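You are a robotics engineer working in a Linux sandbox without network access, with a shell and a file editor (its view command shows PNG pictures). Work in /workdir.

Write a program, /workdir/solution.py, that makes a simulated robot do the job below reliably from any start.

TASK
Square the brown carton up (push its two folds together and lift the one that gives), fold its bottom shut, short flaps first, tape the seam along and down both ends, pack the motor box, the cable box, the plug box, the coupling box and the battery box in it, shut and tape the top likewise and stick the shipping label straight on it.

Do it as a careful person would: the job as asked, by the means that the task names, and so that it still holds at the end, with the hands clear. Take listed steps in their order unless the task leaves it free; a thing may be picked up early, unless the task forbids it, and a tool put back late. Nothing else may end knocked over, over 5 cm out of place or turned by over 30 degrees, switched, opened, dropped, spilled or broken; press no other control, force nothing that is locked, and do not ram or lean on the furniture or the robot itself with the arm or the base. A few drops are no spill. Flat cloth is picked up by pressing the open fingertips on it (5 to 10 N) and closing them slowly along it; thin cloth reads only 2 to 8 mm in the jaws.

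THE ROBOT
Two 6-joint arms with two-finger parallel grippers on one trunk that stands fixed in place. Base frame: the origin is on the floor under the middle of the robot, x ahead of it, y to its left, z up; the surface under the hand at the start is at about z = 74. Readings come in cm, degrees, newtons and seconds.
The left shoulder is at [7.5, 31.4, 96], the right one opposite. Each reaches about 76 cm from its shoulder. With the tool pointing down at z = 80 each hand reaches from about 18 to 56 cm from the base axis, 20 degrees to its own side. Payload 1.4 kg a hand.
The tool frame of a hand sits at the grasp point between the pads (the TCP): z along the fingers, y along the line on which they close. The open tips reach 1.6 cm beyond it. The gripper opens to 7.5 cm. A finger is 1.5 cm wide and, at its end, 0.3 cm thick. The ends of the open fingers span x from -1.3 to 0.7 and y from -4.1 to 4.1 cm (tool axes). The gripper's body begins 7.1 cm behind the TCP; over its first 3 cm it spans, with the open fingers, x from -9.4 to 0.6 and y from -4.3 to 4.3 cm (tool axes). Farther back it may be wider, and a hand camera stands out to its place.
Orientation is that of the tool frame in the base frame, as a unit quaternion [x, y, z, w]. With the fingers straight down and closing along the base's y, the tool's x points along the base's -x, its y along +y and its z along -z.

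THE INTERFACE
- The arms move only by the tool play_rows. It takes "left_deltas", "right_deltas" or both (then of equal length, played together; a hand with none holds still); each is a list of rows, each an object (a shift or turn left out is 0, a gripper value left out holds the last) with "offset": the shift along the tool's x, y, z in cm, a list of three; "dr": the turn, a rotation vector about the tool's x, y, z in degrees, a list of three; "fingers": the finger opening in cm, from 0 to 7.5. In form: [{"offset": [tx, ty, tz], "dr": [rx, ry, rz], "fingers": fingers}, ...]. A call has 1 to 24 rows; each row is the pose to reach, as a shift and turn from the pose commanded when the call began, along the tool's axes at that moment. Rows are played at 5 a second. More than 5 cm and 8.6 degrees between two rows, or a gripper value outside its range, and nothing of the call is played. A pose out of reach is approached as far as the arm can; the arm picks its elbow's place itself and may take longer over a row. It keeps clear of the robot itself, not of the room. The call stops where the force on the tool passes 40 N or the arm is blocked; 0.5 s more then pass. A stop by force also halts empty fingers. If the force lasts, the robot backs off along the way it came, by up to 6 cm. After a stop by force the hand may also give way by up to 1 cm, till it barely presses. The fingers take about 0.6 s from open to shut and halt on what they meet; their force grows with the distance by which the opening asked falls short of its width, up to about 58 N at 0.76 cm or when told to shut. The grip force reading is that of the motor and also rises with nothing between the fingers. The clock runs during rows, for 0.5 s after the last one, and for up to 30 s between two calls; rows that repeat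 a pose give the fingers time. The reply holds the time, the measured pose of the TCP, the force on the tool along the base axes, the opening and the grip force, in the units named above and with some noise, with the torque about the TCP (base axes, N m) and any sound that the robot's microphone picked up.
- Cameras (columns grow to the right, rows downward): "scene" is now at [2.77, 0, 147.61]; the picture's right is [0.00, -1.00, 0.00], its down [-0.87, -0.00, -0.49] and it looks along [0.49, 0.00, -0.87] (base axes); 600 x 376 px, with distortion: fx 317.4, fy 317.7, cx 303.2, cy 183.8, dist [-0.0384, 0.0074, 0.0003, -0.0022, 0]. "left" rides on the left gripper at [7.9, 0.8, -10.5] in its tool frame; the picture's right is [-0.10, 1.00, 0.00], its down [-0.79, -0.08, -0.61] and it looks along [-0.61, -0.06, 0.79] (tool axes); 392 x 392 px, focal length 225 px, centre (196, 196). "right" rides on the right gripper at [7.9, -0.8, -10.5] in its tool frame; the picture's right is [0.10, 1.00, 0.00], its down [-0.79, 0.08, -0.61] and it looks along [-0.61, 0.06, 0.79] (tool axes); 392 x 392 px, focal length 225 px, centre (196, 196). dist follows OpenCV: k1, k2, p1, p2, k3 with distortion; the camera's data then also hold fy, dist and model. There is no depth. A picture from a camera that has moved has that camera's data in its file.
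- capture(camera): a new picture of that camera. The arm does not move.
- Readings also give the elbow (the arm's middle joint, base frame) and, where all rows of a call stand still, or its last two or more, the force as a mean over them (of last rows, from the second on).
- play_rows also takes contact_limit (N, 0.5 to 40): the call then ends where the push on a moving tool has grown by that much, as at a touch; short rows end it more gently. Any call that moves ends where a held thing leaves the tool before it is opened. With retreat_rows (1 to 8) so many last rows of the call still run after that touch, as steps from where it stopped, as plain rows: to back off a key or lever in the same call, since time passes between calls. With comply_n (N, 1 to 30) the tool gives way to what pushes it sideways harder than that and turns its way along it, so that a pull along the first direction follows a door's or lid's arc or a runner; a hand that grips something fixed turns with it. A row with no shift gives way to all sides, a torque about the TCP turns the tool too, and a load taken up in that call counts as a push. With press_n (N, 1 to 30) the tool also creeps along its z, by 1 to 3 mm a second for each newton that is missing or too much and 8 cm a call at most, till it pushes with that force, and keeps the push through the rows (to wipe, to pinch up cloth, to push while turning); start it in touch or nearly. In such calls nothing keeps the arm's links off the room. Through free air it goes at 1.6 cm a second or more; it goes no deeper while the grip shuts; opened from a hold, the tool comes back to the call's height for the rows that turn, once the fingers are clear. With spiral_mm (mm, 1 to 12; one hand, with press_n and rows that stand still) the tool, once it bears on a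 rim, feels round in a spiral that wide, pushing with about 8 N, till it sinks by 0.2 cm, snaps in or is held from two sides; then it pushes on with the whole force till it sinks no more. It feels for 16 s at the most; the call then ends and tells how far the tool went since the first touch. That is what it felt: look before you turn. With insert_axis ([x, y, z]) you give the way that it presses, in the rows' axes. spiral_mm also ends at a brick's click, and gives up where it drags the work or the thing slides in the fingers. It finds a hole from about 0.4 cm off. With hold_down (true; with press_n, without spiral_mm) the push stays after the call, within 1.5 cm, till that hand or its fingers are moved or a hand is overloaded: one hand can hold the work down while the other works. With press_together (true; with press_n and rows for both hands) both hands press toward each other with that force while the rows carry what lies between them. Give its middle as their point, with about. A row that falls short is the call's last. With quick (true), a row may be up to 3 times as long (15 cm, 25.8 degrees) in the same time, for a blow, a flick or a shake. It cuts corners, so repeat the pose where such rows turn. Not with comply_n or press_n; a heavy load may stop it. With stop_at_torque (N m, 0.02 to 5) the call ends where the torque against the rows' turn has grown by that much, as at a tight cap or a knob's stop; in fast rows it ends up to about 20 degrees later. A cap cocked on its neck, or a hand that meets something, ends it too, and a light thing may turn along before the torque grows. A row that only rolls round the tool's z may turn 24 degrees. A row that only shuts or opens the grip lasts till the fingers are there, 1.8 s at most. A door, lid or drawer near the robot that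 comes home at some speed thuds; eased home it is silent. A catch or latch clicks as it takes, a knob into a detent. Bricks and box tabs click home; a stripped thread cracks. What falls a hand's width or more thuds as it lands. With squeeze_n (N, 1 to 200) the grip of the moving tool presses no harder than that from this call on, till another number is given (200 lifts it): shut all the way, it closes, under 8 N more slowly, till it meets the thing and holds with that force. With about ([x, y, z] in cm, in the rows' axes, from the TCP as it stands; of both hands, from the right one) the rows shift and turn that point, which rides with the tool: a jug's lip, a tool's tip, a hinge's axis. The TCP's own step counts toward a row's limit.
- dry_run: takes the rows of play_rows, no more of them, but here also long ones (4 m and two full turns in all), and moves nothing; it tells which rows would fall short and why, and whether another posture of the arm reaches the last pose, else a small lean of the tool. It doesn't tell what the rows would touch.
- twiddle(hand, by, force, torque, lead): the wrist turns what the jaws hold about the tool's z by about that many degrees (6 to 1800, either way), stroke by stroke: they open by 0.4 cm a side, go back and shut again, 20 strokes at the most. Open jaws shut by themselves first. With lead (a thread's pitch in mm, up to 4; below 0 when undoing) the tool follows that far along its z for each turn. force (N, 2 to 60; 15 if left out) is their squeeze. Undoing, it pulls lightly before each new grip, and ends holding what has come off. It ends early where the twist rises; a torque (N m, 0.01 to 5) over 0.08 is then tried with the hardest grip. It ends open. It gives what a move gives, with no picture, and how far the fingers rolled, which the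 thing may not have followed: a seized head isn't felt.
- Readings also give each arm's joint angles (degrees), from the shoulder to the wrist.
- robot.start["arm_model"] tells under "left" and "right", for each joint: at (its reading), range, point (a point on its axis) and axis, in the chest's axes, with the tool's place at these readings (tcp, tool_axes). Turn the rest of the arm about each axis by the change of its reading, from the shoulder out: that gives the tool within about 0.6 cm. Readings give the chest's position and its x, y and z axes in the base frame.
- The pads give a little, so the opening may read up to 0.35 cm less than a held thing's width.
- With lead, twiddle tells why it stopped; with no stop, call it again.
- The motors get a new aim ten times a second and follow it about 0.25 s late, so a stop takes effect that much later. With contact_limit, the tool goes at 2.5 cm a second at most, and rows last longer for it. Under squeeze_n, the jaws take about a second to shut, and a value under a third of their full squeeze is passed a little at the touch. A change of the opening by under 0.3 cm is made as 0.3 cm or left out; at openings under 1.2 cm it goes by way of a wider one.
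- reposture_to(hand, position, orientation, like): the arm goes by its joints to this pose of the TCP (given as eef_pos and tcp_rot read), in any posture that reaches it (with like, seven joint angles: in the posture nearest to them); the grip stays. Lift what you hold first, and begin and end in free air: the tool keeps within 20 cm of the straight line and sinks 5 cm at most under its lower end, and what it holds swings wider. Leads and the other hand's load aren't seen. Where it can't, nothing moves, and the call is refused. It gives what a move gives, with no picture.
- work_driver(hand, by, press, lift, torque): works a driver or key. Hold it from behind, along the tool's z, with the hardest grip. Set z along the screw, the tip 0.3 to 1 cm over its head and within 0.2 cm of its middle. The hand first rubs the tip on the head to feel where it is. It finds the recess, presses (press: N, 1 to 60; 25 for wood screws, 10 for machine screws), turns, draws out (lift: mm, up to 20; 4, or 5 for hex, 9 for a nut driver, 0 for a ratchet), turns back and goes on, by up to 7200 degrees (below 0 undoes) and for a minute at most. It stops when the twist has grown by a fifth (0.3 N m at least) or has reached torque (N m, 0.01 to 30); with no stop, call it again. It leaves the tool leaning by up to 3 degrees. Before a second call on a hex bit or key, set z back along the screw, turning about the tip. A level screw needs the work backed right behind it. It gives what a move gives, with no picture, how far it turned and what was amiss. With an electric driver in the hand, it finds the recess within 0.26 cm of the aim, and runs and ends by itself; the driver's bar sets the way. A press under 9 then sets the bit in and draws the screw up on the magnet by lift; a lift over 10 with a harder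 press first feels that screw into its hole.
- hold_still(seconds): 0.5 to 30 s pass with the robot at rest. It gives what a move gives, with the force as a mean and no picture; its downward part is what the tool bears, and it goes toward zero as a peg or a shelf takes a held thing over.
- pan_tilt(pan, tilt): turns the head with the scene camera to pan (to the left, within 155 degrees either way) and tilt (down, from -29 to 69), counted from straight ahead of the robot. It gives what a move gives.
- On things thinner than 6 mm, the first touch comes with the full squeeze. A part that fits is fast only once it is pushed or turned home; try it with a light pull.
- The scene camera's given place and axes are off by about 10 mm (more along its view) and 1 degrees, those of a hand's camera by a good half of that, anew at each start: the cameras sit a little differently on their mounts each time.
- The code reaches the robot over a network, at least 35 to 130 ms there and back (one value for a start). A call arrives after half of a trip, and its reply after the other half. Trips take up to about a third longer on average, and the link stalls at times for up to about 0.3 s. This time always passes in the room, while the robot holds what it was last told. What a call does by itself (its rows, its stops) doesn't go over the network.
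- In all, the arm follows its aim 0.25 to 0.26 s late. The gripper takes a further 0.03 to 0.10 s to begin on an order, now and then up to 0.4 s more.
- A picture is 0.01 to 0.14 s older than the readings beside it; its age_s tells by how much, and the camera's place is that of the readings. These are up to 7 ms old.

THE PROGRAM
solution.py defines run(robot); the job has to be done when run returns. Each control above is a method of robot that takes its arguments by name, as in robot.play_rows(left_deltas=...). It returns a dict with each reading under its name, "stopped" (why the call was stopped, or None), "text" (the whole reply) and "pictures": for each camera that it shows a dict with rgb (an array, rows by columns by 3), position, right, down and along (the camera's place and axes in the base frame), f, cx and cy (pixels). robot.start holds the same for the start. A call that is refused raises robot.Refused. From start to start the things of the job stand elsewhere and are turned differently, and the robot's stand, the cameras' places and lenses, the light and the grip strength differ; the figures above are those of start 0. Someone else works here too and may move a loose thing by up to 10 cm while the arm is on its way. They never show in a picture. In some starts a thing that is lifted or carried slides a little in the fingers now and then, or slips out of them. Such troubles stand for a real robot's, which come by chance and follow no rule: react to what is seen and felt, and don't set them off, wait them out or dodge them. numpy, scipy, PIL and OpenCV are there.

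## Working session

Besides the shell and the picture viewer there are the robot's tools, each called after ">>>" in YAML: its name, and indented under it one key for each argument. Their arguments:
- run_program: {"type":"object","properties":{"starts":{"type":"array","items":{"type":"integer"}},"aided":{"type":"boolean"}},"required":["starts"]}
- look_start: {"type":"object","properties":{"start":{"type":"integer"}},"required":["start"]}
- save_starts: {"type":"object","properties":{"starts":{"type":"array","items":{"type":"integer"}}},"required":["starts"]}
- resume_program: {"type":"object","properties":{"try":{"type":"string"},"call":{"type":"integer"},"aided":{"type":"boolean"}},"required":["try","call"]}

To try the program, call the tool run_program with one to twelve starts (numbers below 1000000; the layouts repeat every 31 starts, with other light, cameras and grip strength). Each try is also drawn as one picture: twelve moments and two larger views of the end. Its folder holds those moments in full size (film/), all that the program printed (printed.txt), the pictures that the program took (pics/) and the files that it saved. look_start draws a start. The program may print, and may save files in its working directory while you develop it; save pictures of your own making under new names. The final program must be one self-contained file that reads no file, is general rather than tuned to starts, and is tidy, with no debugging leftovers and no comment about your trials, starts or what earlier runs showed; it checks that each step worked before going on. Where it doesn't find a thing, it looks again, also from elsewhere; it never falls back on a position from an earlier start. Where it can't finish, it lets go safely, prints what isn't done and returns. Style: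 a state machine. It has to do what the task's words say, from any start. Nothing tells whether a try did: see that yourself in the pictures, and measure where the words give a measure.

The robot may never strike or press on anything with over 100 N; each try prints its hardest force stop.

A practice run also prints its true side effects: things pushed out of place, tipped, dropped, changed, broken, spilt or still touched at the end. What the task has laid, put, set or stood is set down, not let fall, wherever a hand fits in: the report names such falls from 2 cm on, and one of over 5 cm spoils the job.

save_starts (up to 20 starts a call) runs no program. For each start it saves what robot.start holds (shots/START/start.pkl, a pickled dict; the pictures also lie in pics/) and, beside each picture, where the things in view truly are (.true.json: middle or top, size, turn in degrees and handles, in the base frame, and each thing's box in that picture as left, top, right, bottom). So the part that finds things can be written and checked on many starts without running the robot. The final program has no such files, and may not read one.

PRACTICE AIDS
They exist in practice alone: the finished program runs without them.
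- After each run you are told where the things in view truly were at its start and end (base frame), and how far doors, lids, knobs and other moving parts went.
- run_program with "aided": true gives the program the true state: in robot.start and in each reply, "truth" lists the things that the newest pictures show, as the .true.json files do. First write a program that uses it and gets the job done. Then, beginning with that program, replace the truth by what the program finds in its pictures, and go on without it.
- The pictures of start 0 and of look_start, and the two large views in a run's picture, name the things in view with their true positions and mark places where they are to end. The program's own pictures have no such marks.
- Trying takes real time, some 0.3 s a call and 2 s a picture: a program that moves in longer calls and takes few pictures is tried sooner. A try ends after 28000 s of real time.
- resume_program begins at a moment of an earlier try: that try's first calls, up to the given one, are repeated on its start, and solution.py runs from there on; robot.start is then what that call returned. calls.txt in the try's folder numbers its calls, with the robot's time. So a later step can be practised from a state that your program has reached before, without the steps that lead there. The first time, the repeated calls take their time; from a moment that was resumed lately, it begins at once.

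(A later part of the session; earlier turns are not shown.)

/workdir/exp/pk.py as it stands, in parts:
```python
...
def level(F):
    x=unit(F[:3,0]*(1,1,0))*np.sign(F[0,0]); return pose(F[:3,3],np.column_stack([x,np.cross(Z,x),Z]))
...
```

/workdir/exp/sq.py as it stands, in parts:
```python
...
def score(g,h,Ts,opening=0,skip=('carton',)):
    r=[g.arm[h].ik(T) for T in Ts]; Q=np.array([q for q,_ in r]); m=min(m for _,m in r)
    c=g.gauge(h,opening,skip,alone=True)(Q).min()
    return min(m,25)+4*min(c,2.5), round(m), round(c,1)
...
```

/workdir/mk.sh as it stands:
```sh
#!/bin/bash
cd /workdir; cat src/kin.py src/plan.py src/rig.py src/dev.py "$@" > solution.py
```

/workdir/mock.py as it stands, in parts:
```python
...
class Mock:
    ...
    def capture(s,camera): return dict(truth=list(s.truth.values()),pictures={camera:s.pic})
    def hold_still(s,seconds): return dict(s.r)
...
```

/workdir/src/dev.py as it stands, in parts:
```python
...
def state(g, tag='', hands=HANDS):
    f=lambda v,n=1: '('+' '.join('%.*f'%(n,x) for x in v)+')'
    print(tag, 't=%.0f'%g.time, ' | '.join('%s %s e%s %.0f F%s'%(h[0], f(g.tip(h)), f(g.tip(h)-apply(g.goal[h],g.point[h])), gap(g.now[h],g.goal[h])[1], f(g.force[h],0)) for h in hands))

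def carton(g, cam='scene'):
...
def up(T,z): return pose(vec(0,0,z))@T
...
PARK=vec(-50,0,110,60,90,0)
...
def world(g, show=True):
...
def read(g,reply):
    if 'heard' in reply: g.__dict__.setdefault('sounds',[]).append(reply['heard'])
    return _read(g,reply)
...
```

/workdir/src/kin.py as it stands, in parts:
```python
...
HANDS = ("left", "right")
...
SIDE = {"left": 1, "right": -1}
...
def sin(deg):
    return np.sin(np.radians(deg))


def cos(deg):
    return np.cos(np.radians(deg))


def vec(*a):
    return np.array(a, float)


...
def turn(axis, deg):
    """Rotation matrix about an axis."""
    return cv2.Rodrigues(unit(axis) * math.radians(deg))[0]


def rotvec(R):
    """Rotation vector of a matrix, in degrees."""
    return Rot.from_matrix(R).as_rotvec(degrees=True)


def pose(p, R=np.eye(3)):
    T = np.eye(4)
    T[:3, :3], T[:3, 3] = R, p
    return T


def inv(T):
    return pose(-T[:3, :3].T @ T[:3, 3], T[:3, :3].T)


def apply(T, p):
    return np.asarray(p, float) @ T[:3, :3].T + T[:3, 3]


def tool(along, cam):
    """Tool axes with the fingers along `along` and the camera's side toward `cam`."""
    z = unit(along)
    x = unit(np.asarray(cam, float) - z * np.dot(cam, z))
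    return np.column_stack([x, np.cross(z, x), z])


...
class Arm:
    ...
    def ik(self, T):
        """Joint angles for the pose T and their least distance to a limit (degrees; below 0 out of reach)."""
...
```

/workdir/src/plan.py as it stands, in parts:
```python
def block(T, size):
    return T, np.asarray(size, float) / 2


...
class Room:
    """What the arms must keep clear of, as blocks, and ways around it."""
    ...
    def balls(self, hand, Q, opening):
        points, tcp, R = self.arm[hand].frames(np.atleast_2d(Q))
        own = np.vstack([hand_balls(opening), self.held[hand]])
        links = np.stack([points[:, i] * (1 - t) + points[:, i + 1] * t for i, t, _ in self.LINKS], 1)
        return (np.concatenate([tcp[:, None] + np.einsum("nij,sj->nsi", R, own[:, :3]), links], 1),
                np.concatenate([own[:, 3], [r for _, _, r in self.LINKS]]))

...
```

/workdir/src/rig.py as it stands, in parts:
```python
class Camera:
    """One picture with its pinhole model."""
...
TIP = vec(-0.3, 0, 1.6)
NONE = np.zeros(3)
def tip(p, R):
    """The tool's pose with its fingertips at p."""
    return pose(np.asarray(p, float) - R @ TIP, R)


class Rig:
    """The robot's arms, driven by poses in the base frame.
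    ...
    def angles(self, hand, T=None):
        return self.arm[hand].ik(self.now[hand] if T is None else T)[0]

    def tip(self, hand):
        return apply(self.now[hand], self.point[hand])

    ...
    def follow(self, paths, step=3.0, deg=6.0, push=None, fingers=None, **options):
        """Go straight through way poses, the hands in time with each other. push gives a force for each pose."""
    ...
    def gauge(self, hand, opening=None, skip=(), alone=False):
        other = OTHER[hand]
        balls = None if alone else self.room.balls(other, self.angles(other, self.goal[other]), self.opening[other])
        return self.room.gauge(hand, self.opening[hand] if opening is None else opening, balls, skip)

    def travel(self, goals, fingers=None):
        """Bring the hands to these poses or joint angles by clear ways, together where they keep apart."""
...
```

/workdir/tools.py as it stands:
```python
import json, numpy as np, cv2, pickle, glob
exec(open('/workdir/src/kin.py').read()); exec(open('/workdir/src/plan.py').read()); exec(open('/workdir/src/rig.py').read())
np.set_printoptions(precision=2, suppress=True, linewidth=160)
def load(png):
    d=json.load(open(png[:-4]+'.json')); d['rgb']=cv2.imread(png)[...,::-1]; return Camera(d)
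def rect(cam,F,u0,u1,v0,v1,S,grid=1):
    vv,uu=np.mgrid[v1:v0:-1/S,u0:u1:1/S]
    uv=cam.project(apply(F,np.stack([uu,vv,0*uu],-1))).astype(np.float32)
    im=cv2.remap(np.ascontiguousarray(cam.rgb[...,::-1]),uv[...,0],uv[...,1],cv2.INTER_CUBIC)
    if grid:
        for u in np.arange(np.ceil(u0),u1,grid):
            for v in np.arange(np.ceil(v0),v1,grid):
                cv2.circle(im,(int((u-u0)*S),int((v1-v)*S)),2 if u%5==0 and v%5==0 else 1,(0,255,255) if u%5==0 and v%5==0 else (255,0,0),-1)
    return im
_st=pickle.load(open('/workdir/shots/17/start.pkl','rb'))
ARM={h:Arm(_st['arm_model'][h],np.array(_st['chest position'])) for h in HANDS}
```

```bash
cd /workdir && python3 - <<'E'
import cv2, numpy as np
ims=[cv2.imread('runs/051_start48/pics/%d_scene.png'%i) for i in (371,375,379,383)]
cv2.imwrite('view/a.png', np.vstack([np.hstack(ims[:2]),np.hstack(ims[2:])]))
ims=[cv2.resize(cv2.imread('runs/051_start48/pics/%d_right.png'%i),None,fx=1.5,fy=1.5,interpolation=cv2.INTER_CUBIC) for i in (397,399)]
cv2.imwrite('view/b.png', np.hstack(ims))
E
ls exp; cat runs/051*/printed.txt | head -30
```

```text
e1.py
e10.py
e11.py
e12.py
e13.py
e14.py
e15.py
e16.py
e17.py
e18.py
e19.py
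e2.py
e20.py
e21.py
e22.py
e23.py
e24.py
e3.py
e4.py
e5.py
e6.py
e7.py
e8.py
e9.py
pk.py
sq.py
     front [35.3, 0.0, 79.2] yaw 138.0 tilt 90; in [41.1, 6.5, 74.8] 138.0; rw=88 btf=-1 rtf=1
(35.0, 60, 1)
(40.0, 50, 1)
(40.0, 50, 1)
(40.0, 50, 1)
     front [35.3, 0.0, 79.2] yaw 138.0 tilt 90; in [41.1, 6.5, 74.8] 138.0; rw=88 btf=-1 rtf=1
moved t=532 l (49.5 5.9 88.0) e(0.5 0.1 -1.5) 2 F(-9 8 -3)
     front [39.9, -8.2, 79.2] yaw 145.0 tilt 90; in [44.9, -1.1, 74.8] 145.0; 
{'name': 'shipping label', 'centre': [64.5, -33.0, 81.5], 'size': [7.6, 11.4, 0.0], 'yaw': -90.0, 'tilt': 0, 'foot_top_z': [81.4, 81.6]}
view 10.201458882920067
view 17.12716714189633
```

View /workdir/view/a.png

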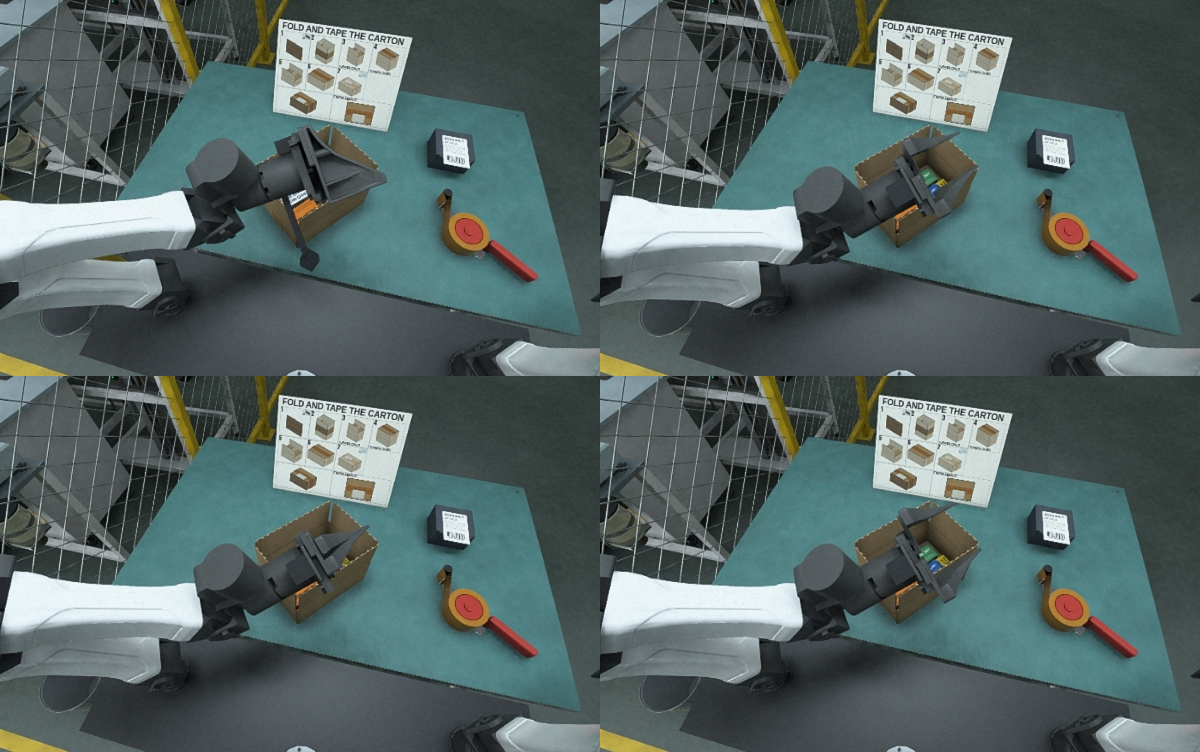

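View /workdir/view/b.png

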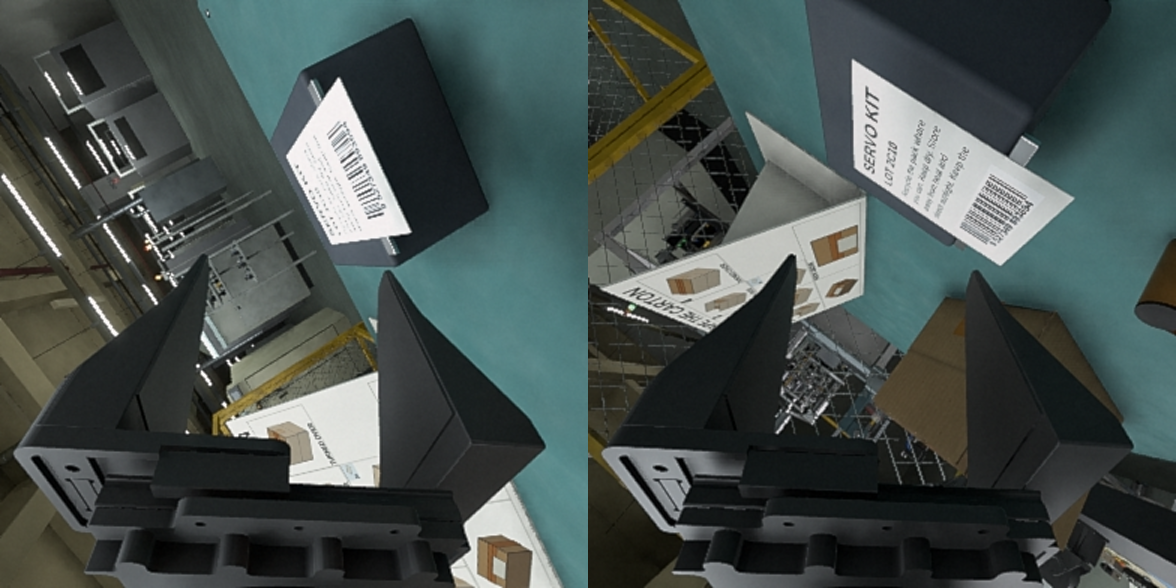

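```bash
cd /workdir && cat exp/e24.py; cat > /tmp/g.py <<'E'
exec(open('/workdir/tools.py').read())
out=[]
for n,ax in (('g1_5',0),('g0_0',1),('g0_7',1)):
    d,T=pickle.load(open('runs/051_start48/%s.pkl'%n,'rb'))
    cam=Camera.__new__(Camera); cam.__dict__.update(d)
    print(n,apply(inv(T),cam.T[:3,3]))
    F=T@pose(NONE,np.column_stack([Z,X,Y])) if ax==0 else T@pose(vec(-2,0,0),np.column_stack([Z,Y,-X]))
    im=rect(cam,F,-22,4,-12,11,16); im=np.clip(im.astype(float)**0.7*6,0,255).astype(np.uint8); out.append(im)
cv2.imwrite('view/a.png',np.hstack(out))
E
python3 /tmp/g.py
```

```text
def run(robot):
    g = Rig(robot); F=world(g); h='left'; c=g.capture('scene').T[:3,3]
    p=vec(25,3,116); d=unit(p-c)
    for axis,op in ((1,5.5),(0,5.5),(0,0),(0,7.5)):
        best=[]
        for a in range(0,360,10):
            z=turn(d,a)@unit(np.cross(d,Y))
            for s in (1,-1):
                R=tool(z,s*d if axis==0 else s*np.cross(d,z)); T=pose(p+R@vec(3,0,5),R); best.append((score(g,h,[T],skip=())[0]+(5*s if axis==0 else 0),a,s,T))
        best.sort(key=lambda r:-r[0]); print(best[0][:3]); g.travel({h:best[0][3]},{h:op}); g.grip({h:op}); cam=g.capture('scene'); g.capture('left')
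        pickle.dump((cam.__dict__,g.now[h]),open('g%d_%d.pkl'%(axis,op),'wb'))
    g.travel({h:PARK}); F=world(g); bring(g,F,(45,-2),-33,lift=0.2); g.travel({h:PARK}); F=world(g); print(g.truth.get('shipping label'))
    g.travel({'right':view(g,'right',vec(64,-33,81),vec(-1,0,0.35),20)},{'right':7.5}); g.capture('right')
    g.travel({'right':view(g,'right',vec(64,-33,81),vec(-0.4,-1,0.3),20)}); g.capture('right')
    g.travel({'right':PARK})
g1_5 [ -3.55 -38.73  -3.72]
g0_0 [-42.53   1.12  -4.88]
g0_7 [-42.56   1.13  -4.87]
```

View /workdir/view/a.png

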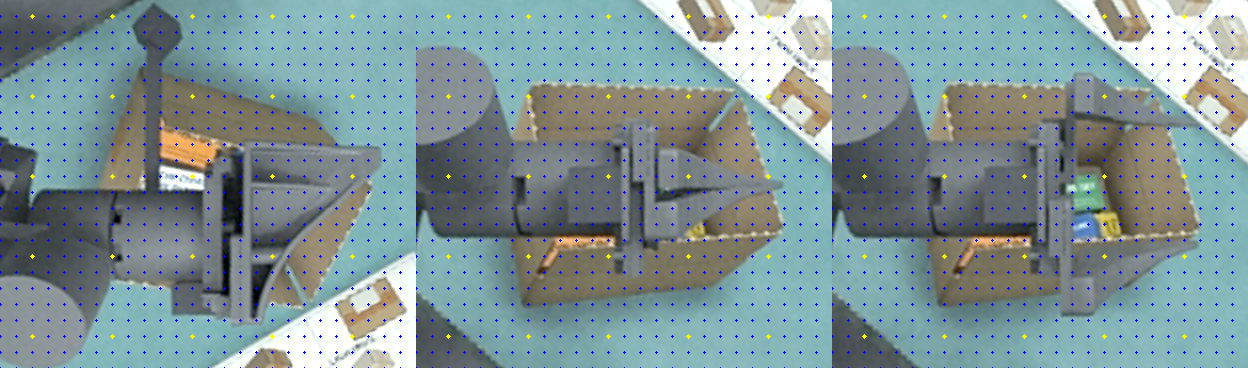

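```bash
cd /workdir && cat exp/e16.py exp/e21.py exp/e15.py; cat > /tmp/s.py <<'E'
exec(open('/workdir/tools.py').read())
for h in HANDS:
  for c in ((45,-2),(41,0),(38,0)):
    out=[]
    for hd in range(-180,180,10):
        d=turn(Z,hd)@X; R=tool(d*sin(48)-Z*cos(48),Z)
        m=min(ARM[h].ik(tip(vec(*c,z)+5.7*d,R))[1] for z in (83.5,92))
        if m>0: out.append('%d:%.0f'%(hd,m))
    print(h,c,' '.join(out))
E
python3 /tmp/s.py
```

```text
def run(robot):
    g = Rig(robot)
    F=world(g); c=F[:3,3]; s=-F[:3,0]*np.sign(F[0,0]); h='right'
    top=vec(c[0],c[1],92.9); S=pose(top,np.column_stack([s,np.cross(Z,s),Z]))
    GR=inv(gun_true(g))@g.now[h]; print(gap(GR,g.GR),rotvec(g.GR[:3,:3].T@GR[:3,:3])); hold_gun(g,GR)
    G=lambda ds,dz,gam: gunpose(top+s*ds+Z*dz,s,gam)@g.GR
    def go(*steps):
        g.follow({h:[G(*x[:3]) for x in steps]},step=1,deg=3,push={h:[s*x[3]+Z*x[4] for x in steps]})
        print(steps[-1],'roller',apply(inv(S),g.tip(h)),'true',apply(inv(S)@gun_true(g),ROLLER),'F',g.force[h]@S[:3,:3],g.reply.get('heard'))
    g.follow({'left':[g.goal['left']]},push={'left':-20*Z})
    go((-15,-4.5,92,0,0));go((-13.6,-4.5,92,0,0),(-13.5,-4.5,92,5,0)); 
    go((-13.5,-1.5,92,5,2)); 
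    go((-13.5,0.5,92,5,2)); go((-13.0,1.8,94,4,2)); go((-11.5,1.8,96,2,0),(-11.5,1.25,96,2,-7)); carton(g); g.capture('left')
    go((-8,1.25,100,2,-8)); go((-4,1.25,100,2,-8)); carton(g); g.capture('left'); print([k for k in g.truth if 'carton' not in k])
def run(robot):
    g = Rig(robot); h='right'
    F=world(g); c=F[:3,3]; s=-F[:3,0]*np.sign(F[0,0]); n=np.cross(s,Z)
    top=vec(c[0],c[1],92.9); S=pose(top,np.column_stack([s,np.cross(Z,s),Z]))
    G=lambda ds,dz,gam: gunpose(top+s*ds+Z*dz,s,gam)@g.GR
    def go(*steps):
        g.follow({h:[G(*x[:3]) for x in steps]},step=1,deg=3,push={h:[s*x[3]+Z*x[4] for x in steps]}); hd=sounds(g)
        T=inv(S)@gun_true(g); t=g.truth.get('brown carton inside')
        print(steps[-1],'roller',apply(inv(S),g.tip(h)),'true',apply(T,ROLLER),'%.0f'%math.degrees(math.atan2(-T[2,0],T[0,0])),hd,t and (t['top'],t['yaw']))
    go((11,1.25,148,0,-6))
    L=lambda ds,dn,z: tip(top+ds*s+dn*n+Z*z,tool(vec(0,-sin(55),-cos(55)),-Z))
    g.follow({'left':[L(-7,5,1.5),L(0,1,1.5),L(0,1,0.2),L(0,1,0)]},step=1,push={'left':[NONE,NONE,NONE,-14*Z]}); state(g)
    go((12.3,1.25,150,0,-5)); go((13.3,0.6,150,-1,-3),(13.5,-1.5,150,-2,-1))
    for f in (4,6,8,10): go((13.5,-1.8,150,-f,0))
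    go((13.5,-3.5,150,-9,-1)); go((13.5,-5.5,150,-9,-1)); carton(g)
    go((13.5,-5.5,150,0,0))
    for a in ((15,-5.5,150,0,0),(17,-5.5,145,0,0),(19,-5.5,140,0,0),(21,-5.5,130,0,0)): go(a)
    g.follow({'left':[up(g.goal['left'],5)]},push={'left':NONE})
    g.room.things['carton']=carton_blocks(F,{(k,'bottom'):90 for k in FLAPS})
    g.travel({'left':PARK}); g.travel({h:vec(-10,10,90,10,90,0)}); print(sounds(g)); g.capture('scene')
def run(robot):
    g = Rig(robot)
    F=world(g); yaw(g,F,56,(43,0)); F=world(g); c=F[:3,3]
    crease(g,c,F[:3,1]*np.sign(F[1,1]),8.7,92.7,92,((0,90),(60,35)),r=7,f=4.5,extra=4,psi={'left':40,'right':0})
    F=world(g)
    take_gun(g); F=world(g); c=F[:3,3]; s=-F[:3,0]*np.sign(F[0,0]); h='right'
    top=vec(c[0],c[1],92.9)
    G=lambda ds,dz,gam: gunpose(top+s*ds+Z*dz,s,gam)@g.GR
    g.travel({h:G(-17,-3,92)}); state(g,'pre',[h]); gun(g); print(apply(g.now[h]@inv(g.GR),NONE))
    g.settle([h]); state(g,'pre',[h]); gun(g); print(apply(g.now[h]@inv(g.GR),NONE))
    L=lambda z: tip(top+s*7+Z*z,tool(-s*cos(55)-Z*sin(55),-Z))
    g.travel({'left':L(8)},{'left':7.5}); g.follow({'left':[L(4),L(0.1),L(0)]},step=1,push={'left':[NONE,-8*Z,-14*Z]}); state(g,'hold'); carton(g); g.capture('left')
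left (45, -2) -120:10 -110:17 -100:2 20:1 30:15 40:13
left (41, 0) -130:4 -120:22 -110:17 -100:2 20:4 30:19 40:20 50:2
left (38, 0) -130:13 -120:29 -110:14 20:9 30:24 40:19 50:3
right (45, -2) -50:6 -40:25 -30:11 100:9 110:24 120:9
right (41, 0) -50:2 -40:20 -30:19 -20:4 100:2 110:17 120:22 130:4
right (38, 0) -50:3 -40:19 -30:24 -20:9 110:14 120:29 130:13
```

```bash
cd /workdir && cat > s9.py <<'E'
exec(open('/workdir/tools.py').read())
import itertools
FLAPS={'far':(12.15*X,X,4.6,16.2),'near':(-12.15*X,-X,4.6,16.2),'right':(-8.7*Y,-Y,5.0,24),'left':(8.7*Y,Y,5.0,24)}
def blocks(F,ang):
    B=[block(F@pose(p),(0.4,17.8,10.2) if p[0] else (24.4,0.4,10.2)) for p in (12.15*X,-12.15*X,8.7*Y,-8.7*Y)]
    for s,(p,n,h,w) in FLAPS.items():
        a=ang.get(s,0); d=Z*cos(a)-n*sin(a); t=np.cross(Z,n)
        B.append(block(F@pose(p+h*Z+4.25*d,np.column_stack([d,t,np.cross(d,t)])),(8.5,w,0.4)))
    return B
def aim(heading,lean,roll): 
    d=turn(Z,heading)@X; return tool(d*sin(lean)-Z*cos(lean),-d*cos(lean)-Z*sin(lean))@turn(Z,roll)
room=Room(ARM); room.things['trunk']=[block(pose((4,0,82)),(24,84,14)),block(pose((-5,0,120)),(8,8,70))]
def best(h,flap,phi,r,F,others={},n=6):
    p,o,hh,w=FLAPS[flap]; P=p+hh*Z+r*(Z*cos(phi)-o*sin(phi))+0.25*(o*cos(phi)+Z*sin(phi))
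    room.things['carton']=blocks(F,{**others,flap:phi}); G=room.gauge(h,0); out=[]
    h0=math.degrees(math.atan2(-o[1],-o[0]))
    for psi,lean,roll in itertools.product(range(-90,91,15),range(0,81,10),range(-90,91,30)):
        q,m=ARM[h].ik(F@tip(P,aim(h0+psi,lean,roll)))
        if m>8: out.append((psi,lean,roll,m,q))
    c=G(np.array([x[-1] for x in out]))[:,4:].min((1,2))
    return {x[:3]:(min(x[3],25)+8*min(cc,1.5),x[3],cc) for x,cc in zip(out,c)}
if __name__=='__main__':
    F=pose((44,-1,79.2),turn(Z,-33))
    for h,flap in (('left','near'),('right','far')):
        S=[best(h,flap,phi,6,F) for phi in (0,60,118)]
        res=[]
        for psi in range(-90,91,15):
            for roll in range(-90,91,30):
                b=[max([(v,k[1]) for k,v in s.items() if k[0]==psi and k[2]==roll] or [((-99,0,0),0)]) for s in S]
                res.append((min(x[0][0] for x in b),psi,roll,[(x[1],round(x[0][1]),round(x[0][2],1)) for x in b]))
        for r in sorted(res,reverse=True)[:5]: print(h,flap,'%.0f'%r[0],*r[1:3],np.array(r[3]).tolist())
E
python3 s9.py
```

```text
left near 34 15 30 [[60.0, 28.0, 1.2], [30.0, 61.0, 2.3], [10.0, 42.0, 1.6]]
left near 34 30 30 [[80.0, 24.0, 1.3], [30.0, 55.0, 2.1], [20.0, 53.0, 1.8]]
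left near 33 0 0 [[60.0, 22.0, 1.4], [30.0, 65.0, 2.4], [20.0, 60.0, 2.1]]
left near 32 -15 30 [[50.0, 31.0, 0.9], [30.0, 62.0, 2.5], [30.0, 57.0, 1.1]]
left near 32 15 -30 [[50.0, 33.0, 0.9], [30.0, 63.0, 2.5], [30.0, 57.0, 1.1]]
right far 31 -75 90 [[70.0, 29.0, 0.7], [20.0, 28.0, 2.4], [10.0, 22.0, 1.2]]
right far 25 -90 -60 [[20.0, 28.0, 0.0], [20.0, 34.0, 1.2], [10.0, 35.0, 0.1]]
right far 25 -90 90 [[30.0, 39.0, -0.0], [20.0, 37.0, 2.0], [10.0, 30.0, 1.3]]
right far 21 -75 30 [[40.0, 35.0, -0.0], [30.0, 41.0, 1.5], [40.0, 58.0, -0.5]]
right far 21 -60 60 [[60.0, 26.0, 0.8], [30.0, 25.0, 1.4], [50.0, 41.0, -0.5]]
```

```bash
cd /workdir && cat > exp/tp.py <<'E'
def aim(heading,lean,roll=0):
    d=turn(Z,heading)@X; return tool(d*sin(lean)-Z*cos(lean),-d*cos(lean)-Z*sin(lean))@turn(Z,roll)
HINGE={'far':(vec(12.15,0,4.5),X),'near':(vec(-12.15,0,4.5),-X),'right':(vec(0,-8.7,4.9),-Y),'left':(vec(0,8.7,4.9),Y)}
def flap_path(C,flap,keys,angles,f,along=0):
    """keys: (angle, r, heading, lean, roll)"""
    p,o=HINGE[flap]; K=np.array(keys,float); T,F=[],[]
    for a in angles:
        r,hd,lean,roll=(np.interp(a,K[:,0],K[:,i]) for i in range(1,5)); n=o*cos(a)+Z*sin(a)
        T.append(C@tip(p+r*(Z*cos(a)-o*sin(a))+0.25*n+along*np.cross(Z,o),aim(hd,lean,roll))); F.append(-C[:3,:3]@n*f*np.clip(a/40+0.2,0,1))
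    return T,F
def fold1(g,h,C,flap,keys,top,f=3,hold=3):
    T,F=flap_path(C,flap,keys,np.linspace(-3,top,9),f); o=C[:3,:3]@HINGE[flap][1]
    print(h,flap,score(g,h,T))
    g.travel({h:pose(3*o)@T[0]},{h:0}); g.follow({h:T},step=1.2,push={h:F}); state(g,'top',[h]); g.robot.hold_still(seconds=hold); carton(g)
    T,F=flap_path(C,flap,keys,np.linspace(top,50,4)[1:],0)
    g.follow({h:T+[up(T[-1],5)]},step=2,push={h:NONE}); world(g)
E
cat > exp/e25.py <<'E'
def run(robot):
    g = Rig(robot); g.room.things['trunk']=[block(pose((4,0,82)),(24,84,14)),block(pose((-5,0,120)),(8,8,70))]
    F=world(g); C=level(F); print(C[:3,3],rotvec(C[:3,:3]))
    fold1(g,'right',C,'far',[(0,7,105,40,90),(60,6,105,20,90),(118,6,105,10,90)],116)
    g.travel({'right':PARK})
    fold1(g,'left',C,'near',[(0,6,0,60,0),(60,6,0,30,0),(118,6,0,20,0)],116)
    g.travel({'left':PARK}); C=level(world(g))
    R=aim(0,-48,0)@turn(Z,0); R=tool(X*sin(48)-Z*cos(48),Z)
    P=lambda z: C@tip(vec(6,-3.3,4.7+z),R)
    print(score(g,'right',[P(0),P(6)]))
    g.travel({'right':P(7)},{'right':0}); g.follow({'right':[P(3),P(-0.3)]},step=1,push={'right':[NONE,-3*Z]}); state(g,'both'); carton(g); g.capture('left')
    keys=[(0,7,-50,60,0),(90,7,-50,35,0)]
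    T,Fs=flap_path(C,'left',keys,np.linspace(-3,55,5),4.5); print(score(g,'left',T))
    g.travel({'left':pose(C[:3,1]*3)@T[0]},{'left':0}); g.follow({'left':T},step=1.2,push={'left':Fs}); state(g,'55'); carton(g)
    g.follow({'right':[P(3),P(11)]},push={'right':NONE},step=1.5); carton(g)
    T,Fs=flap_path(C,'left',keys,np.linspace(55,92,4),4.5); g.follow({'left':T},step=1.2,push={'left':Fs}); world(g)
    keys2=[(0,7,90,60,0),(90,7,90,35,0)]
    T,Fs=flap_path(C,'right',keys2,np.linspace(-3,92,8),4.5); print(score(g,'right',T))
    g.travel({'right':pose(-C[:3,1]*3)@T[0]}); g.follow({'right':T},step=1.2,push={'right':Fs}); 
    g.follow({h:[g.goal[h]] for h in HANDS},push={h:-8*Z for h in HANDS}); g.robot.hold_still(seconds=3); carton(g)
    A=np.linspace(92,20,5)
    g.follow({'left':flap_path(C,'left',keys,A,0)[0],'right':flap_path(C,'right',keys2,A,0)[0]},push={h:NONE for h in HANDS},step=2)
    g.follow({h:[pose(SIDE[h]*4*C[:3,1]+2*Z)@g.goal[h]] for h in HANDS}); world(g)
E
./mk.sh exp/sq.py exp/pk.py exp/tp.py exp/e25.py && python3 mock.py 051; tail -3 runs/051*/calls.txt; grep -n play_rows runs/051*/calls.txt | tail -1
```

```text
     front [39.9, -8.2, 79.2] yaw 145.0 tilt 90; in [44.9, -1.1, 74.8] 145.0; lw=88 fbf=90 lbf=90 btf=1 ftf=-2 ltf=-1
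[44.66 -0.95 79.22] [ -0.     0.   -35.42]
right far (np.float64(28.16726270104345), 22, np.float64(1.6))
top t=559 r (51.4 -5.7 79.3) e(1.3 -0.9 -2.0) 5 F(-10 5 -1)
     front [39.9, -8.2, 79.2] yaw 145.0 tilt 90; in [44.9, -1.1, 74.8] 145.0; lw=88 fbf=90 lbf=90 btf=1 ftf=-2 ltf=-1
     front [39.9, -8.2, 79.2] yaw 145.0 tilt 90; in [44.9, -1.1, 74.8] 145.0; lw=88 fbf=90 lbf=90 btf=1 ftf=-2 ltf=-1
left near (np.float64(31.363976268411367), 22, np.float64(2.4))
top t=575 l (37.4 3.9 77.4) e(-1.9 1.0 -3.9) 6 F(4 3 1)
     front [39.9, -8.2, 79.2] yaw 145.0 tilt 90; in [44.9, -1.1, 74.8] 145.0; lw=88 fbf=90 lbf=90 btf=1 ftf=-2 ltf=-1
     front [39.9, -8.2, 79.2] yaw 145.0 tilt 90; in [44.9, -1.1, 74.8] 145.0; lw=88 fbf=90 lbf=90 btf=1 ftf=-2 ltf=-1
     front [39.9, -8.2, 79.2] yaw 145.0 tilt 90; in [44.9, -1.1, 74.8] 145.0; lw=88 fbf=90 lbf=90 btf=1 ftf=-2 ltf=-1
(np.float64(29.301700257278938), 19, np.float64(3.8))
both t=593 l (24.6 51.5 92.6) e(0.9 0.5 -1.1) 1 F(4 3 1) | r (47.6 -7.2 80.7) e(-0.0 -0.1 -3.0) 4 F(-10 5 -1)
     front [39.9, -8.2, 79.2] yaw 145.0 tilt 90; in [44.9, -1.1, 74.8] 145.0; lw=88 fbf=90 lbf=90 btf=1 ftf=-2 ltf=-1
(35.0, 32, np.float64(9.2))
55 t=601 l (44.4 1.2 83.7) e(-2.0 -0.3 -4.7) 6 F(4 3 1) | r (47.6 -7.2 80.7) e(-0.0 -0.1 -3.0) 4 F(-10 5 -1)
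     front [39.9, -8.2, 79.2] yaw 145.0 tilt 90; in [44.9, -1.1, 74.8] 145.0; lw=88 fbf=90 lbf=90 btf=1 ftf=-2 ltf=-1
     front [39.9, -8.2, 79.2] yaw 145.0 tilt 90; in [44.9, -1.1, 74.8] 145.0; lw=88 fbf=90 lbf=90 btf=1 ftf=-2 ltf=-1
     front [39.9, -8.2, 79.2] yaw 145.0 tilt 90; in [44.9, -1.1, 74.8] 145.0; lw=88 fbf=90 lbf=90 btf=1 ftf=-2 ltf=-1
(35.0, 33, np.float64(4.7))
     front [39.9, -8.2, 79.2] yaw 145.0 tilt 90; in [44.9, -1.1, 74.8] 145.0; lw=88 fbf=90 lbf=90 btf=1 ftf=-2 ltf=-1
     front [39.9, -8.2, 79.2] yaw 145.0 tilt 90; in [44.9, -1.1, 74.8] 145.0; lw=88 fbf=90 lbf=90 btf=1 ftf=-2 ltf=-1
343 549.4 s capture
344 555.1 s play_rows
345 555.8 s play_rows
345:345 555.8 s play_rows
```

>>> resume_program:
  try: "runs/051_start48"
  call: 345
  aided: true

```text
start 48: the program ran to its end; ended at 652 s after 38 calls; force stops 0; side effects: pk carton front top is still touched; cable box was let fall 3 cm into its place; picture: runs/052_start48/film.png
truly, at the start (base frame, cm): brown carton middle [39.0, 8.5, 74.2], turned -90.0 degrees; motor box middle [26.4, 36.3, 76.1], turned -177.0 degrees; brown carton inside top [34.5, 8.5, 82.8], turned -90.0 degrees; cable box middle [61.4, 12.4, 75.8], turned 146.0 degrees; plug box middle [38.8, 33.5, 75.6], turned -85.0 degrees; coupling box middle [60.5, 40.1, 76.0], turned -95.0 degrees; battery box middle [65.4, 28.4, 75.3], turned -27.0 degrees; shipping label middle [64.5, -33.0, 81.5], turned -90.0 degrees; brown carton back bottom flap middle [29.6, -8.5, 75.2], turned to 0.0 degrees (shut 90.0, open 0.0); brown carton front bottom flap middle [29.6, 8.5, 74.2], turned to 0.0 degrees (shut 90.0, open 0.0); brown carton left bottom flap middle [30.0, 12.0, 74.9], turned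 to 0.0 degrees (shut 90.0, open 0.0); brown carton back wall middle [39.0, -8.5, 75.2], turned to 178.0 degrees (shut 90.0, open 0.0); brown carton left wall middle [39.0, 12.0, 74.9], turned to 2.0 degrees (shut 90.0, open 0.0); brown carton left top flap middle [48.0, 12.0, 74.9], turned to 0.0 degrees (shut 90.0, open 0.0); brown carton back top flap middle [48.4, -8.5, 75.2], turned to 0.0 degrees (shut 90.0, open 0.0); brown carton front top flap middle [48.4, 8.5, 74.2], turned to 0.0 degrees (shut 90.0, open 0.0)
truly, at the end (base frame, cm): brown carton middle [30.2, -5.9, 79.2], turned 125.0 degrees; motor box middle [37.3, 5.2, 76.8], turned 122.0 degrees; cable box middle [31.3, 3.0, 76.5], turned 126.0 degrees; plug box middle [43.0, -3.9, 76.3], turned -53.0 degrees; coupling box middle [37.5, -6.6, 77.8], turned -58.0 degrees; battery box middle [40.3, -10.2, 76.0], turned -146.0 degrees; shipping label middle [64.5, -33.0, 81.5], turned -90.0 degrees; brown carton back top flap middle [44.0, 4.5, 88.6], turned to 1.2 degrees (shut 90.0, open 0.0); brown carton left top flap middle [44.0, -10.6, 88.2], turned to 1.3 degrees (shut 90.0, open 0.0); brown carton front top flap middle [30.0, -6.0, 88.6], turned to -3.4 degrees (shut 90.0, open 0.0); brown carton back wall middle [44.1, 4.5, 79.2], turned to 92.3 degrees (shut 90.0, open 0.0); brown carton left wall middle [44.1, -10.7, 79.2], turned to 87.7 degrees (shut 90.0, open 0.0); brown carton back bottom flap middle [40.5, 2.1, 74.2], turned to 90.0 degrees (shut 90.0, open 0.0); brown carton right top flap middle [30.1, 9.4, 88.2], turned to -0.8 degrees (shut 90.0, open 0.0); brown carton left bottom flap middle [41.5, -7.2, 74.5], turned to 89.7 degrees (shut 90.0, open 0.0); brown carton front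 bottom flap middle [33.7, -3.4, 74.2], turned to 90.0 degrees (shut 90.0, open 0.0)
truly, parts that move: brown carton back bottom flap turns from 90 (shut) to 0 (open) degrees: 0 at the start, 0 to 90 on the way, 90 at the end; brown carton front bottom flap turns from 90 (shut) to 0 (open) degrees: 0 at the start, 0 to 90.1 on the way, 90 at the end; brown carton left bottom flap turns from 90 (shut) to 0 (open) degrees: 0 at the start, 0 to 89.8 on the way, 89.7 at the end; brown carton back wall turns from 90 (shut) to 0 (open) degrees: 178 at the start, 92.3 to 178 on the way, 92.3 at the end; brown carton left wall turns from 90 (shut) to 0 (open) degrees: 2 at the start, 2 to 87.7 on the way, 87.7 at the end; brown carton left top flap turns from 90 (shut) to 0 (open) degrees: 0 at the start, -1.4 to 10.3 on the way, 1.3 at the end; brown carton back top flap turns from 90 (shut) to 0 (open) degrees: 0 at the start, -0.9 to 11.9 on the way, 1.2 at the end; brown carton front top flap turns from 90 (shut) to 0 (open) degrees: 0 at the start, -3.4 to 0 on the way, -3.4 at the end
 -35.]
right far (np.float64(26.350123658286076), 20, np.float64(1.6))
top t=564 r (53.4 -6.4 81.7) e(3.0 -1.5 0.4) 6 F(-9 -6 2)
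     front [37.1, -6.4, 79.2] yaw 143.0 tilt 90; in [42.3, 0.6, 74.8] 143.0; bw=92 lw=88 bbf=90 fbf=90 lbf=90 btf=1 ftf=-1 ltf=10
     front [34.7, -5.5, 79.2] yaw 140.0 tilt 90; in [40.3, 1.2, 74.8] 140.0; bw=92 lw=88 bbf=90 fbf=90 lbf=90 btf=1 ftf=-1 ltf=3
left near (np.float64(31.37486175201187), 22, np.float64(2.3))
top t=587 l (38.2 2.9 81.1) e(-1.2 0.1 -0.1) 3 F(-5 2 13)
     front [34.7, -5.5, 79.2] yaw 140.0 tilt 90; in [40.3, 1.2, 74.8] 140.0; bw=92 rw=88 bbf=90 fbf=90 lbf=90 btf=1 ftf=-1 rtf=0
     front [34.7, -5.5, 79.2] yaw 140.0 tilt 90; in [40.3, 1.2, 74.8] 140.0; bw=92 rw=88 bbf=90 fbf=90 btf=1 ftf=-1 ltf=1 rtf=1
     front [34.7, -5.5, 79.2] yaw 140.0 tilt 90; in [40.3, 1.2, 74.8] 140.0; rw=88 rtf=1
(35.0, 26, np.float64(3.9))
both t=609 l (24.7 51.6 92.5) e(1.0 0.5 -1.2) 1 F(4 4 -0) | r (43.2 -3.2 84.9) e(0.7 1.8 1.3) 7 F(0 -1 9)
     front [34.7, -5.4, 79.3] yaw 140.0 tilt 90; in [40.3, 1.2, 74.8] 140.0; bw=92 lw=88 bbf=90 fbf=90 lbf=90 btf=1 ftf=-1 ltf=1
(35.0, 30, np.float64(9.2))
55 t=618 l (45.1 4.5 88.0) e(3.1 0.8 -0.4) 5 F(6 9 9) | r (43.4 -2.8 84.4) e(0.9 2.3 0.8) 9 F(-0 -3 7)
     front [31.5, -5.7, 79.2] yaw 128.0 tilt 90; in [38.3, -0.3, 74.8] 128.0; bw=92 lw=88 rw=88 fbf=90 btf=8 ftf=-1 ltf=1 rtf=-9
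   ! None ['right hand out of reach, approached as far as the arm can']
     front [30.2, -5.9, 79.2] yaw 125.0 tilt 90; in [37.3, -0.9, 74.8] 125.0; rw=88 bbf=90 fbf=90 btf=11 ftf=-1 ltf=1 rtf=-1
   ! None ['left hand out of reach, approached as far as the arm can']
     front [30.2, -5.9, 79.2] yaw 125.0 tilt 90; in [37.3, -0.9, 74.8] 125.0; rw=88 bbf=90 fbf=90 btf=12 ftf=-1 ltf=1 rtf=-1
(np.float64(34.57733753820975), 25, np.float64(5.0))
   ! None ['right hand out of reach, approached as far as the arm can']
   ! None ['right hand out of reach, approached as far as the arm can']
   ! None ['left hand out of reach, approached as far as the arm can']
     front [30.2, -5.9, 79.2] yaw 125.0 tilt 90; in [37.3, -0.9, 74.8] 125.0; rw=88 bbf=90 fbf=90 btf=12 ftf=-1 ltf=1 rtf=-1
   ! stopped in row 1 (left hand): the arm was blocked (hand on something outside); the commanded pose is now the measured one ['left hand out of reach, approached as far as the arm can', 'right hand out of reach, approached as far as the arm can']
     front [30.2, -5.9, 79.2] yaw 125.0 tilt 90; bw=92 rw=88 btf=1 ftf=-3 ltf=1 rtf=-1
```

```bash
cd /workdir && for r in 026 027 028 029 030 031 032 033 034 035; do echo == $r; grep -h -A1 -E '^[0-9.]+ t=' runs/$r*/printed.txt | cut -c1-200 | head -8; done; cat exp/e14.py
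```

```text
== 026
45 t=46 l (44.4 9.4 96.8) e(0.7 1.5 0.1) 3 F(-8 7 -0) | r (44.1 -9.4 96.9) e(0.4 -1.1 0.1) 2 F(-8 -6 -1)
     front [35.0, 0.1, 87.6] yaw -89.0 tilt 90; in [43.7, 0.2, 92.1] -89.0; bw=92 lw=88 rw=88 bbf=0 fbf=0 lbf=31 rbf=34 ltf=0
90 t=48 l (44.5 7.0 93.6) e(0.8 1.1 1.0) 2 F(-7 6 3) | r (44.3 -7.0 93.5) e(0.7 -0.7 0.9) 2 F(-5 -5 3)
     front [35.2, 0.1, 87.6] yaw -89.0 tilt 90; in [43.9, 0.2, 92.1] -89.0; bw=92 lw=88 rw=88 bbf=-0 fbf=-0 lbf=80 rbf=80 ltf=0
20 t=50 l (43.9 10.3 98.0) e(0.2 0.2 -0.1) 1 F(8 -1 2) | r (43.8 -10.7 97.8) e(0.2 -0.1 -0.2) 1 F(9 1 2)
     front [34.8, 0.1, 87.6] yaw -89.0 tilt 90; in [43.5, 0.2, 92.1] -89.0; bw=93 lw=87 rw=87 bbf=-0 fbf=-0 lbf=40 rbf=40 ltf=-0
120 t=53 l (44.3 5.9 90.9) e(0.7 -0.7 1.3) 3 F(-5 2 2) | r (44.4 -6.3 90.6) e(0.8 0.7 1.0) 3 F(-3 -1 4)
     front [35.2, -0.1, 87.6] yaw -89.0 tilt 90; in [43.9, 0.1, 92.1] -89.0; bw=92 lw=88 rw=88 bbf=-2 fbf=-2 lbf=111 rbf=110 ltf=-0
== 027
== 028
== 029
30 t=76 l (32.1 2.2 97.5) e(-0.4 0.2 -0.2) 2 F(6 -2 1)
     front [35.8, -4.3, 88.0] yaw -61.0 tilt 91; in [43.4, 0.0, 92.3] -61.0; bw=92 lw=88 rw=88 bbf=-1 fbf=-1 lbf=84 rbf=82 btf=1 ftf=-0 ltf=-0
60 t=79 l (32.5 -4.0 97.1) e(-0.4 0.0 -0.6) 2 F(-2 6 -4)
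     front [39.1, -7.7, 87.7] yaw -31.0 tilt 90; bw=92 lw=88 rw=88 bbf=-1 fbf=-1 lbf=84 rbf=82 btf=1 ftf=-0 ltf=-0 rtf=-0
90 t=81 l (36.1 -9.0 97.5) e(-0.1 -0.1 -0.3) 1 F(-1 9 -4)
     front [43.7, -9.1, 88.0] yaw -1.0 tilt 91; bw=92 lw=88 rw=88 bbf=-1 fbf=-2 lbf=84 rbf=82 btf=1 ltf=-0 rtf=-0
== 030
== 031
20 t=100 l (44.6 7.9 98.3) e(0.8 1.3 -0.1) 2 F(-8 5 -3) | r (44.2 -8.8 98.1) e(0.4 -1.5 -0.4) 3 F(-8 -6 -2)
     front [43.9, -9.1, 87.6] yaw -1.0 tilt 90; in [44.0, -0.5, 92.1] -1.0; bw=92 lw=88 rw=88 bbf=6 fbf=8 lbf=84 rbf=82 btf=1
45 t=101 l (45.1 7.3 96.9) e(1.3 3.0 -0.3) 6 F(-7 11 -2) | r (45.1 -7.7 97.3) e(1.3 -2.6 0.1) 5 F(-7 -10 -1)
     front [44.1, -9.1, 87.6] yaw -1.0 tilt 90; in [44.3, -0.4, 92.1] -1.0; bw=91 lw=89 rw=89 bbf=14 fbf=20 lbf=84 rbf=82 btf=1
70 t=102 l (44.8 7.9 94.5) e(1.0 5.1 -0.6) 10 F(-7 14 1) | r (45.8 -8.3 95.2) e(2.0 -4.8 0.2) 9 F(-8 -14 1)
     front [44.1, -9.1, 87.6] yaw -1.0 tilt 90; in [44.3, -0.4, 92.1] -1.0; bw=90 lw=90 rw=90 bbf=12 fbf=22 lbf=84 rbf=82 btf=1
90 t=103 l (45.0 7.8 94.0) e(1.2 5.5 1.0) 9 F(-7 16 5) | r (45.1 -9.3 93.1) e(1.3 -6.2 0.1) 11 F(-7 -18 3)
     front [44.1, -9.1, 87.6] yaw -1.0 tilt 90; in [44.3, -0.4, 92.1] -1.0; bw=90 lw=90 rw=90 bbf=18 fbf=18 lbf=84 rbf=83 ftf=-0
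== 032
== 033
76.0 t=49 l (44.1 7.7 94.5) e(0.5 1.1 0.6) 2 F(-8 6 4) | r (44.3 -7.7 94.3) e(0.6 -0.6 0.4) 1 F(-6 -6 2)
     front [35.2, 0.1, 87.6] yaw -89.0 tilt 90; in [43.9, 0.3, 92.1] -89.0; bw=92 lw=88 rw=88 bbf=-0 fbf=-0 lbf=67 rbf=70 ltf=0
152 t=52 l (43.6 9.0 88.0) e(0.1 -0.2 0.4) 1 F(-7 1 -1) | r (44.0 -9.3 87.7) e(0.3 0.2 0.2) 1 F(-6 -1 0)
     front [35.3, 0.1, 87.6] yaw -89.0 tilt 90; in [44.0, 0.2, 92.1] -89.0; bw=92 lw=88 rw=88 fbf=-1 lbf=153 rbf=151 ltf=-0 rtf=-0
--
46.0 t=93 l (45.5 6.1 97.0) e(1.1 2.0 -0.4) 4 F(-8 11 -0) | r (44.8 -5.5 97.0) e(0.5 -1.1 -0.4) 2 F(-8 -9 0)
     front [43.9, -9.4, 87.6] yaw -1.0 tilt 90; in [44.0, -0.8, 92.1] -1.0; lw=88 rw=88 bbf=23 fbf=43 lbf=92 rbf=91 ltf=-0 rtf=-0
92 t=96 l (45.7 3.8 94.4) e(1.3 1.8 1.7) 4 F(-5 7 8) | r (44.9 -3.9 93.0) e(0.5 -1.5 0.3) 3 F(-4 -7 7)
== 034
== 035
46.0 t=89 l (45.7 4.0 98.0) e(0.6 0.8 0.3) 1 F(-5 8 1) | r (40.6 -3.9 97.0) e(-0.2 -0.7 -0.8) 2 F(-6 -7 -0)
     front [38.0, -6.9, 87.6] yaw -34.0 tilt 90; in [42.8, 0.3, 92.1] -34.0; bw=92 lw=88 rw=88 bbf=37 fbf=42 lbf=92 rbf=91 btf=2 ftf=-0
92 t=92 l (45.2 3.3 94.2) e(1.3 2.0 1.5) 4 F(-7 12 6) | r (41.7 -2.8 93.0) e(-0.3 -1.3 0.3) 4 F(-7 -11 4)
     front [38.0, -6.9, 87.6] yaw -34.0 tilt 90; in [42.8, 0.3, 92.1] -34.0; lw=88 rw=88 bbf=77 fbf=90 lbf=92 rbf=91 ftf=-1 ltf=-0 rtf=-0
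def run(robot):
    g = Rig(robot)
    F=world(g); c=F[:3,3]
    g.follow({h:[pose(SIDE[h]*4*Y)@g.goal[h]] for h in HANDS})
    crease(g,c,F[:3,0]*np.sign(F[1,0]),12.15,92.3,152,((0,90,150),(58,35,15)),r=5.5)
    F=world(g); yaw(g,F,89); F=world(g); c=F[:3,3]
    crease(g,c,F[:3,1]*np.sign(F[1,1]),8.7,92.7,92,((0,90),(58,35)),r=6.5,f=4,extra=4)
    F=world(g)
```

```bash
cd /workdir && cat >> exp/tp.py <<'E'
def apart(g,L,R,op=(0,0)):
    QL=np.array([g.angles('left',T) for T in L]); QR=np.array([g.angles('right',T) for T in R])
    return g.room.gauge('left',op[0],g.room.balls('right',QR,op[1]))(QL)[...,-1].min(1)
E
cat > exp/e25.py <<'E'
def run(robot):
    g = Rig(robot); g.room.things['trunk']=[block(pose((4,0,82)),(24,84,14)),block(pose((-5,0,120)),(8,8,70))]
    F=world(g); C=level(F); print(C[:3,3],rotvec(C[:3,:3])); a=C[:3,0]
    K={'right':('far',[(0,7,105,40,90),(60,6,105,20,90),(118,6,105,10,90)]),'left':('near',[(0,6.5,0,60,0),(80,6,0,45,0),(118,6,0,35,0)])}
    def both(A,f=4):
        P={h:flap_path(C,*K[h],A,f) for h in HANDS}; print('apart',apart(g,P['left'][0],P['right'][0]))
        g.follow({h:P[h][0] for h in HANDS},step=1,push={h:P[h][1] for h in HANDS}); state(g,A[-1]); carton(g)
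    g.travel({h:pose(-SIDE[h]*3*a)@flap_path(C,*K[h],[0],0)[0][0] for h in HANDS},{h:0 for h in HANDS})
    both(np.linspace(-3,40,4)); both(np.linspace(50,116,5),3); g.robot.hold_still(seconds=3)
    both(np.linspace(100,50,3),0); g.follow({h:[up(g.goal[h],5)] for h in HANDS})
    C=level(world(g)); g.travel({'left':PARK})
    R=tool(X*sin(48)-Z*cos(48),Z)
    P=lambda z: C@tip(vec(6.6,-3.0,4.7+z),R)
    print(score(g,'right',[P(0),P(6)]))
    g.travel({'right':P(7)},{'right':0}); g.point['right']=vec(-4.8,0,-2.5)
    g.follow({'right':[P(3),P(-0.3)]},step=1,push={'right':[NONE,-3*Z]}); state(g,'both',['right']); carton(g)
    g.follow({'right':[P(-2.8),P(-2.8)]},step=1,push={'right':[-7*Z,-14*Z]}); state(g,'both',['right']); carton(g)
    keys=[(0,7,-50,60,0),(90,7,-50,35,0)]
    T,Fs=flap_path(C,'left',keys,np.linspace(-3,58,5),7); print(score(g,'left',T),apart(g,T,[P(-2.8)]*5))
    g.travel({'left':pose(C[:3,1]*3)@T[0]},{'left':0}); g.follow({'left':T},step=1.2,push={'left':Fs}); state(g,'55'); carton(g); g.capture('left')
    g.follow({'right':[P(3),P(11)]},push={'right':NONE},step=1.5); carton(g); g.point['right']=TIP
    T,Fs=flap_path(C,'left',keys,np.linspace(58,90,4),7); g.follow({'left':T},step=1.2,push={'left':Fs}); g.follow({'left':T[-1:]},push={'left':-14*Z}); C=level(world(g))
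    keys2=[(0,7,90,60,0),(90,7,90,35,0)]
    T,Fs=flap_path(C,'right',keys2,np.linspace(-3,92,8),7); print(score(g,'right',T),apart(g,[g.goal['left']]*8,T))
    g.travel({'right':pose(-C[:3,1]*3)@T[0]}); g.follow({'right':T},step=1.2,push={'right':Fs}); 
    g.follow({h:[g.goal[h]] for h in HANDS},push={h:-10*Z for h in HANDS}); g.robot.hold_still(seconds=3); carton(g)
    A=np.linspace(92,20,5)
    g.follow({'left':flap_path(C,'left',keys,A,0)[0],'right':flap_path(C,'right',keys2,A,0)[0]},push={h:NONE for h in HANDS},step=2)
    g.follow({h:[pose(SIDE[h]*4*C[:3,1]+2*Z)@g.goal[h]] for h in HANDS}); world(g)
E
./mk.sh exp/sq.py exp/pk.py exp/tp.py exp/e25.py && python3 mock.py 051 | grep -v front
```

```text
[44.66 -0.95 79.22] [ -0.     0.   -35.42]
apart [20.9  17.2  13.34  9.89]
40.0 t=557 l (38.0 3.4 86.6) e(0.1 -0.5 -2.0) 3 F(4 3 1) | r (50.1 -5.0 86.6) e(-1.3 0.8 -2.2) 6 F(-10 5 -1)
apart [7.8  5.03 3.12 1.82 1.43]
116.0 t=560 l (37.0 4.2 77.2) e(-2.2 1.3 -4.1) 7 F(4 3 1) | r (51.4 -5.7 79.3) e(1.4 -0.9 -2.0) 5 F(-10 5 -1)
apart [1.8  3.97 7.8 ]
50.0 t=562 l (38.5 3.4 87.0) e(-0.0 -0.0 -0.9) 3 F(4 3 1) | r (52.0 -5.0 88.4) e(1.2 0.4 0.5) 2 F(-10 5 -1)
(np.float64(28.199454729306183), 18, np.float64(3.8))
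both t=578 r (43.4 -3.9 80.4) e(0.1 -0.2 -2.7) 4 F(-10 5 -1)
both t=580 r (40.8 -5.3 73.9) e(-2.6 -1.5 -6.6) 12 F(-10 5 -1)
(35.0, 32, np.float64(8.9)) [8.27 6.55 4.76 2.99 1.45]
55 t=588 l (43.2 1.3 82.4) e(-3.2 -0.1 -5.6) 9 F(4 3 1) | r (40.8 -5.3 73.9) e(-2.6 -1.5 -6.6) 12 F(-10 5 -1)
(35.0, 33, np.float64(4.7)) [ 8.91  7.42  5.75  3.97  2.56  0.7  -1.16 -2.28]
```

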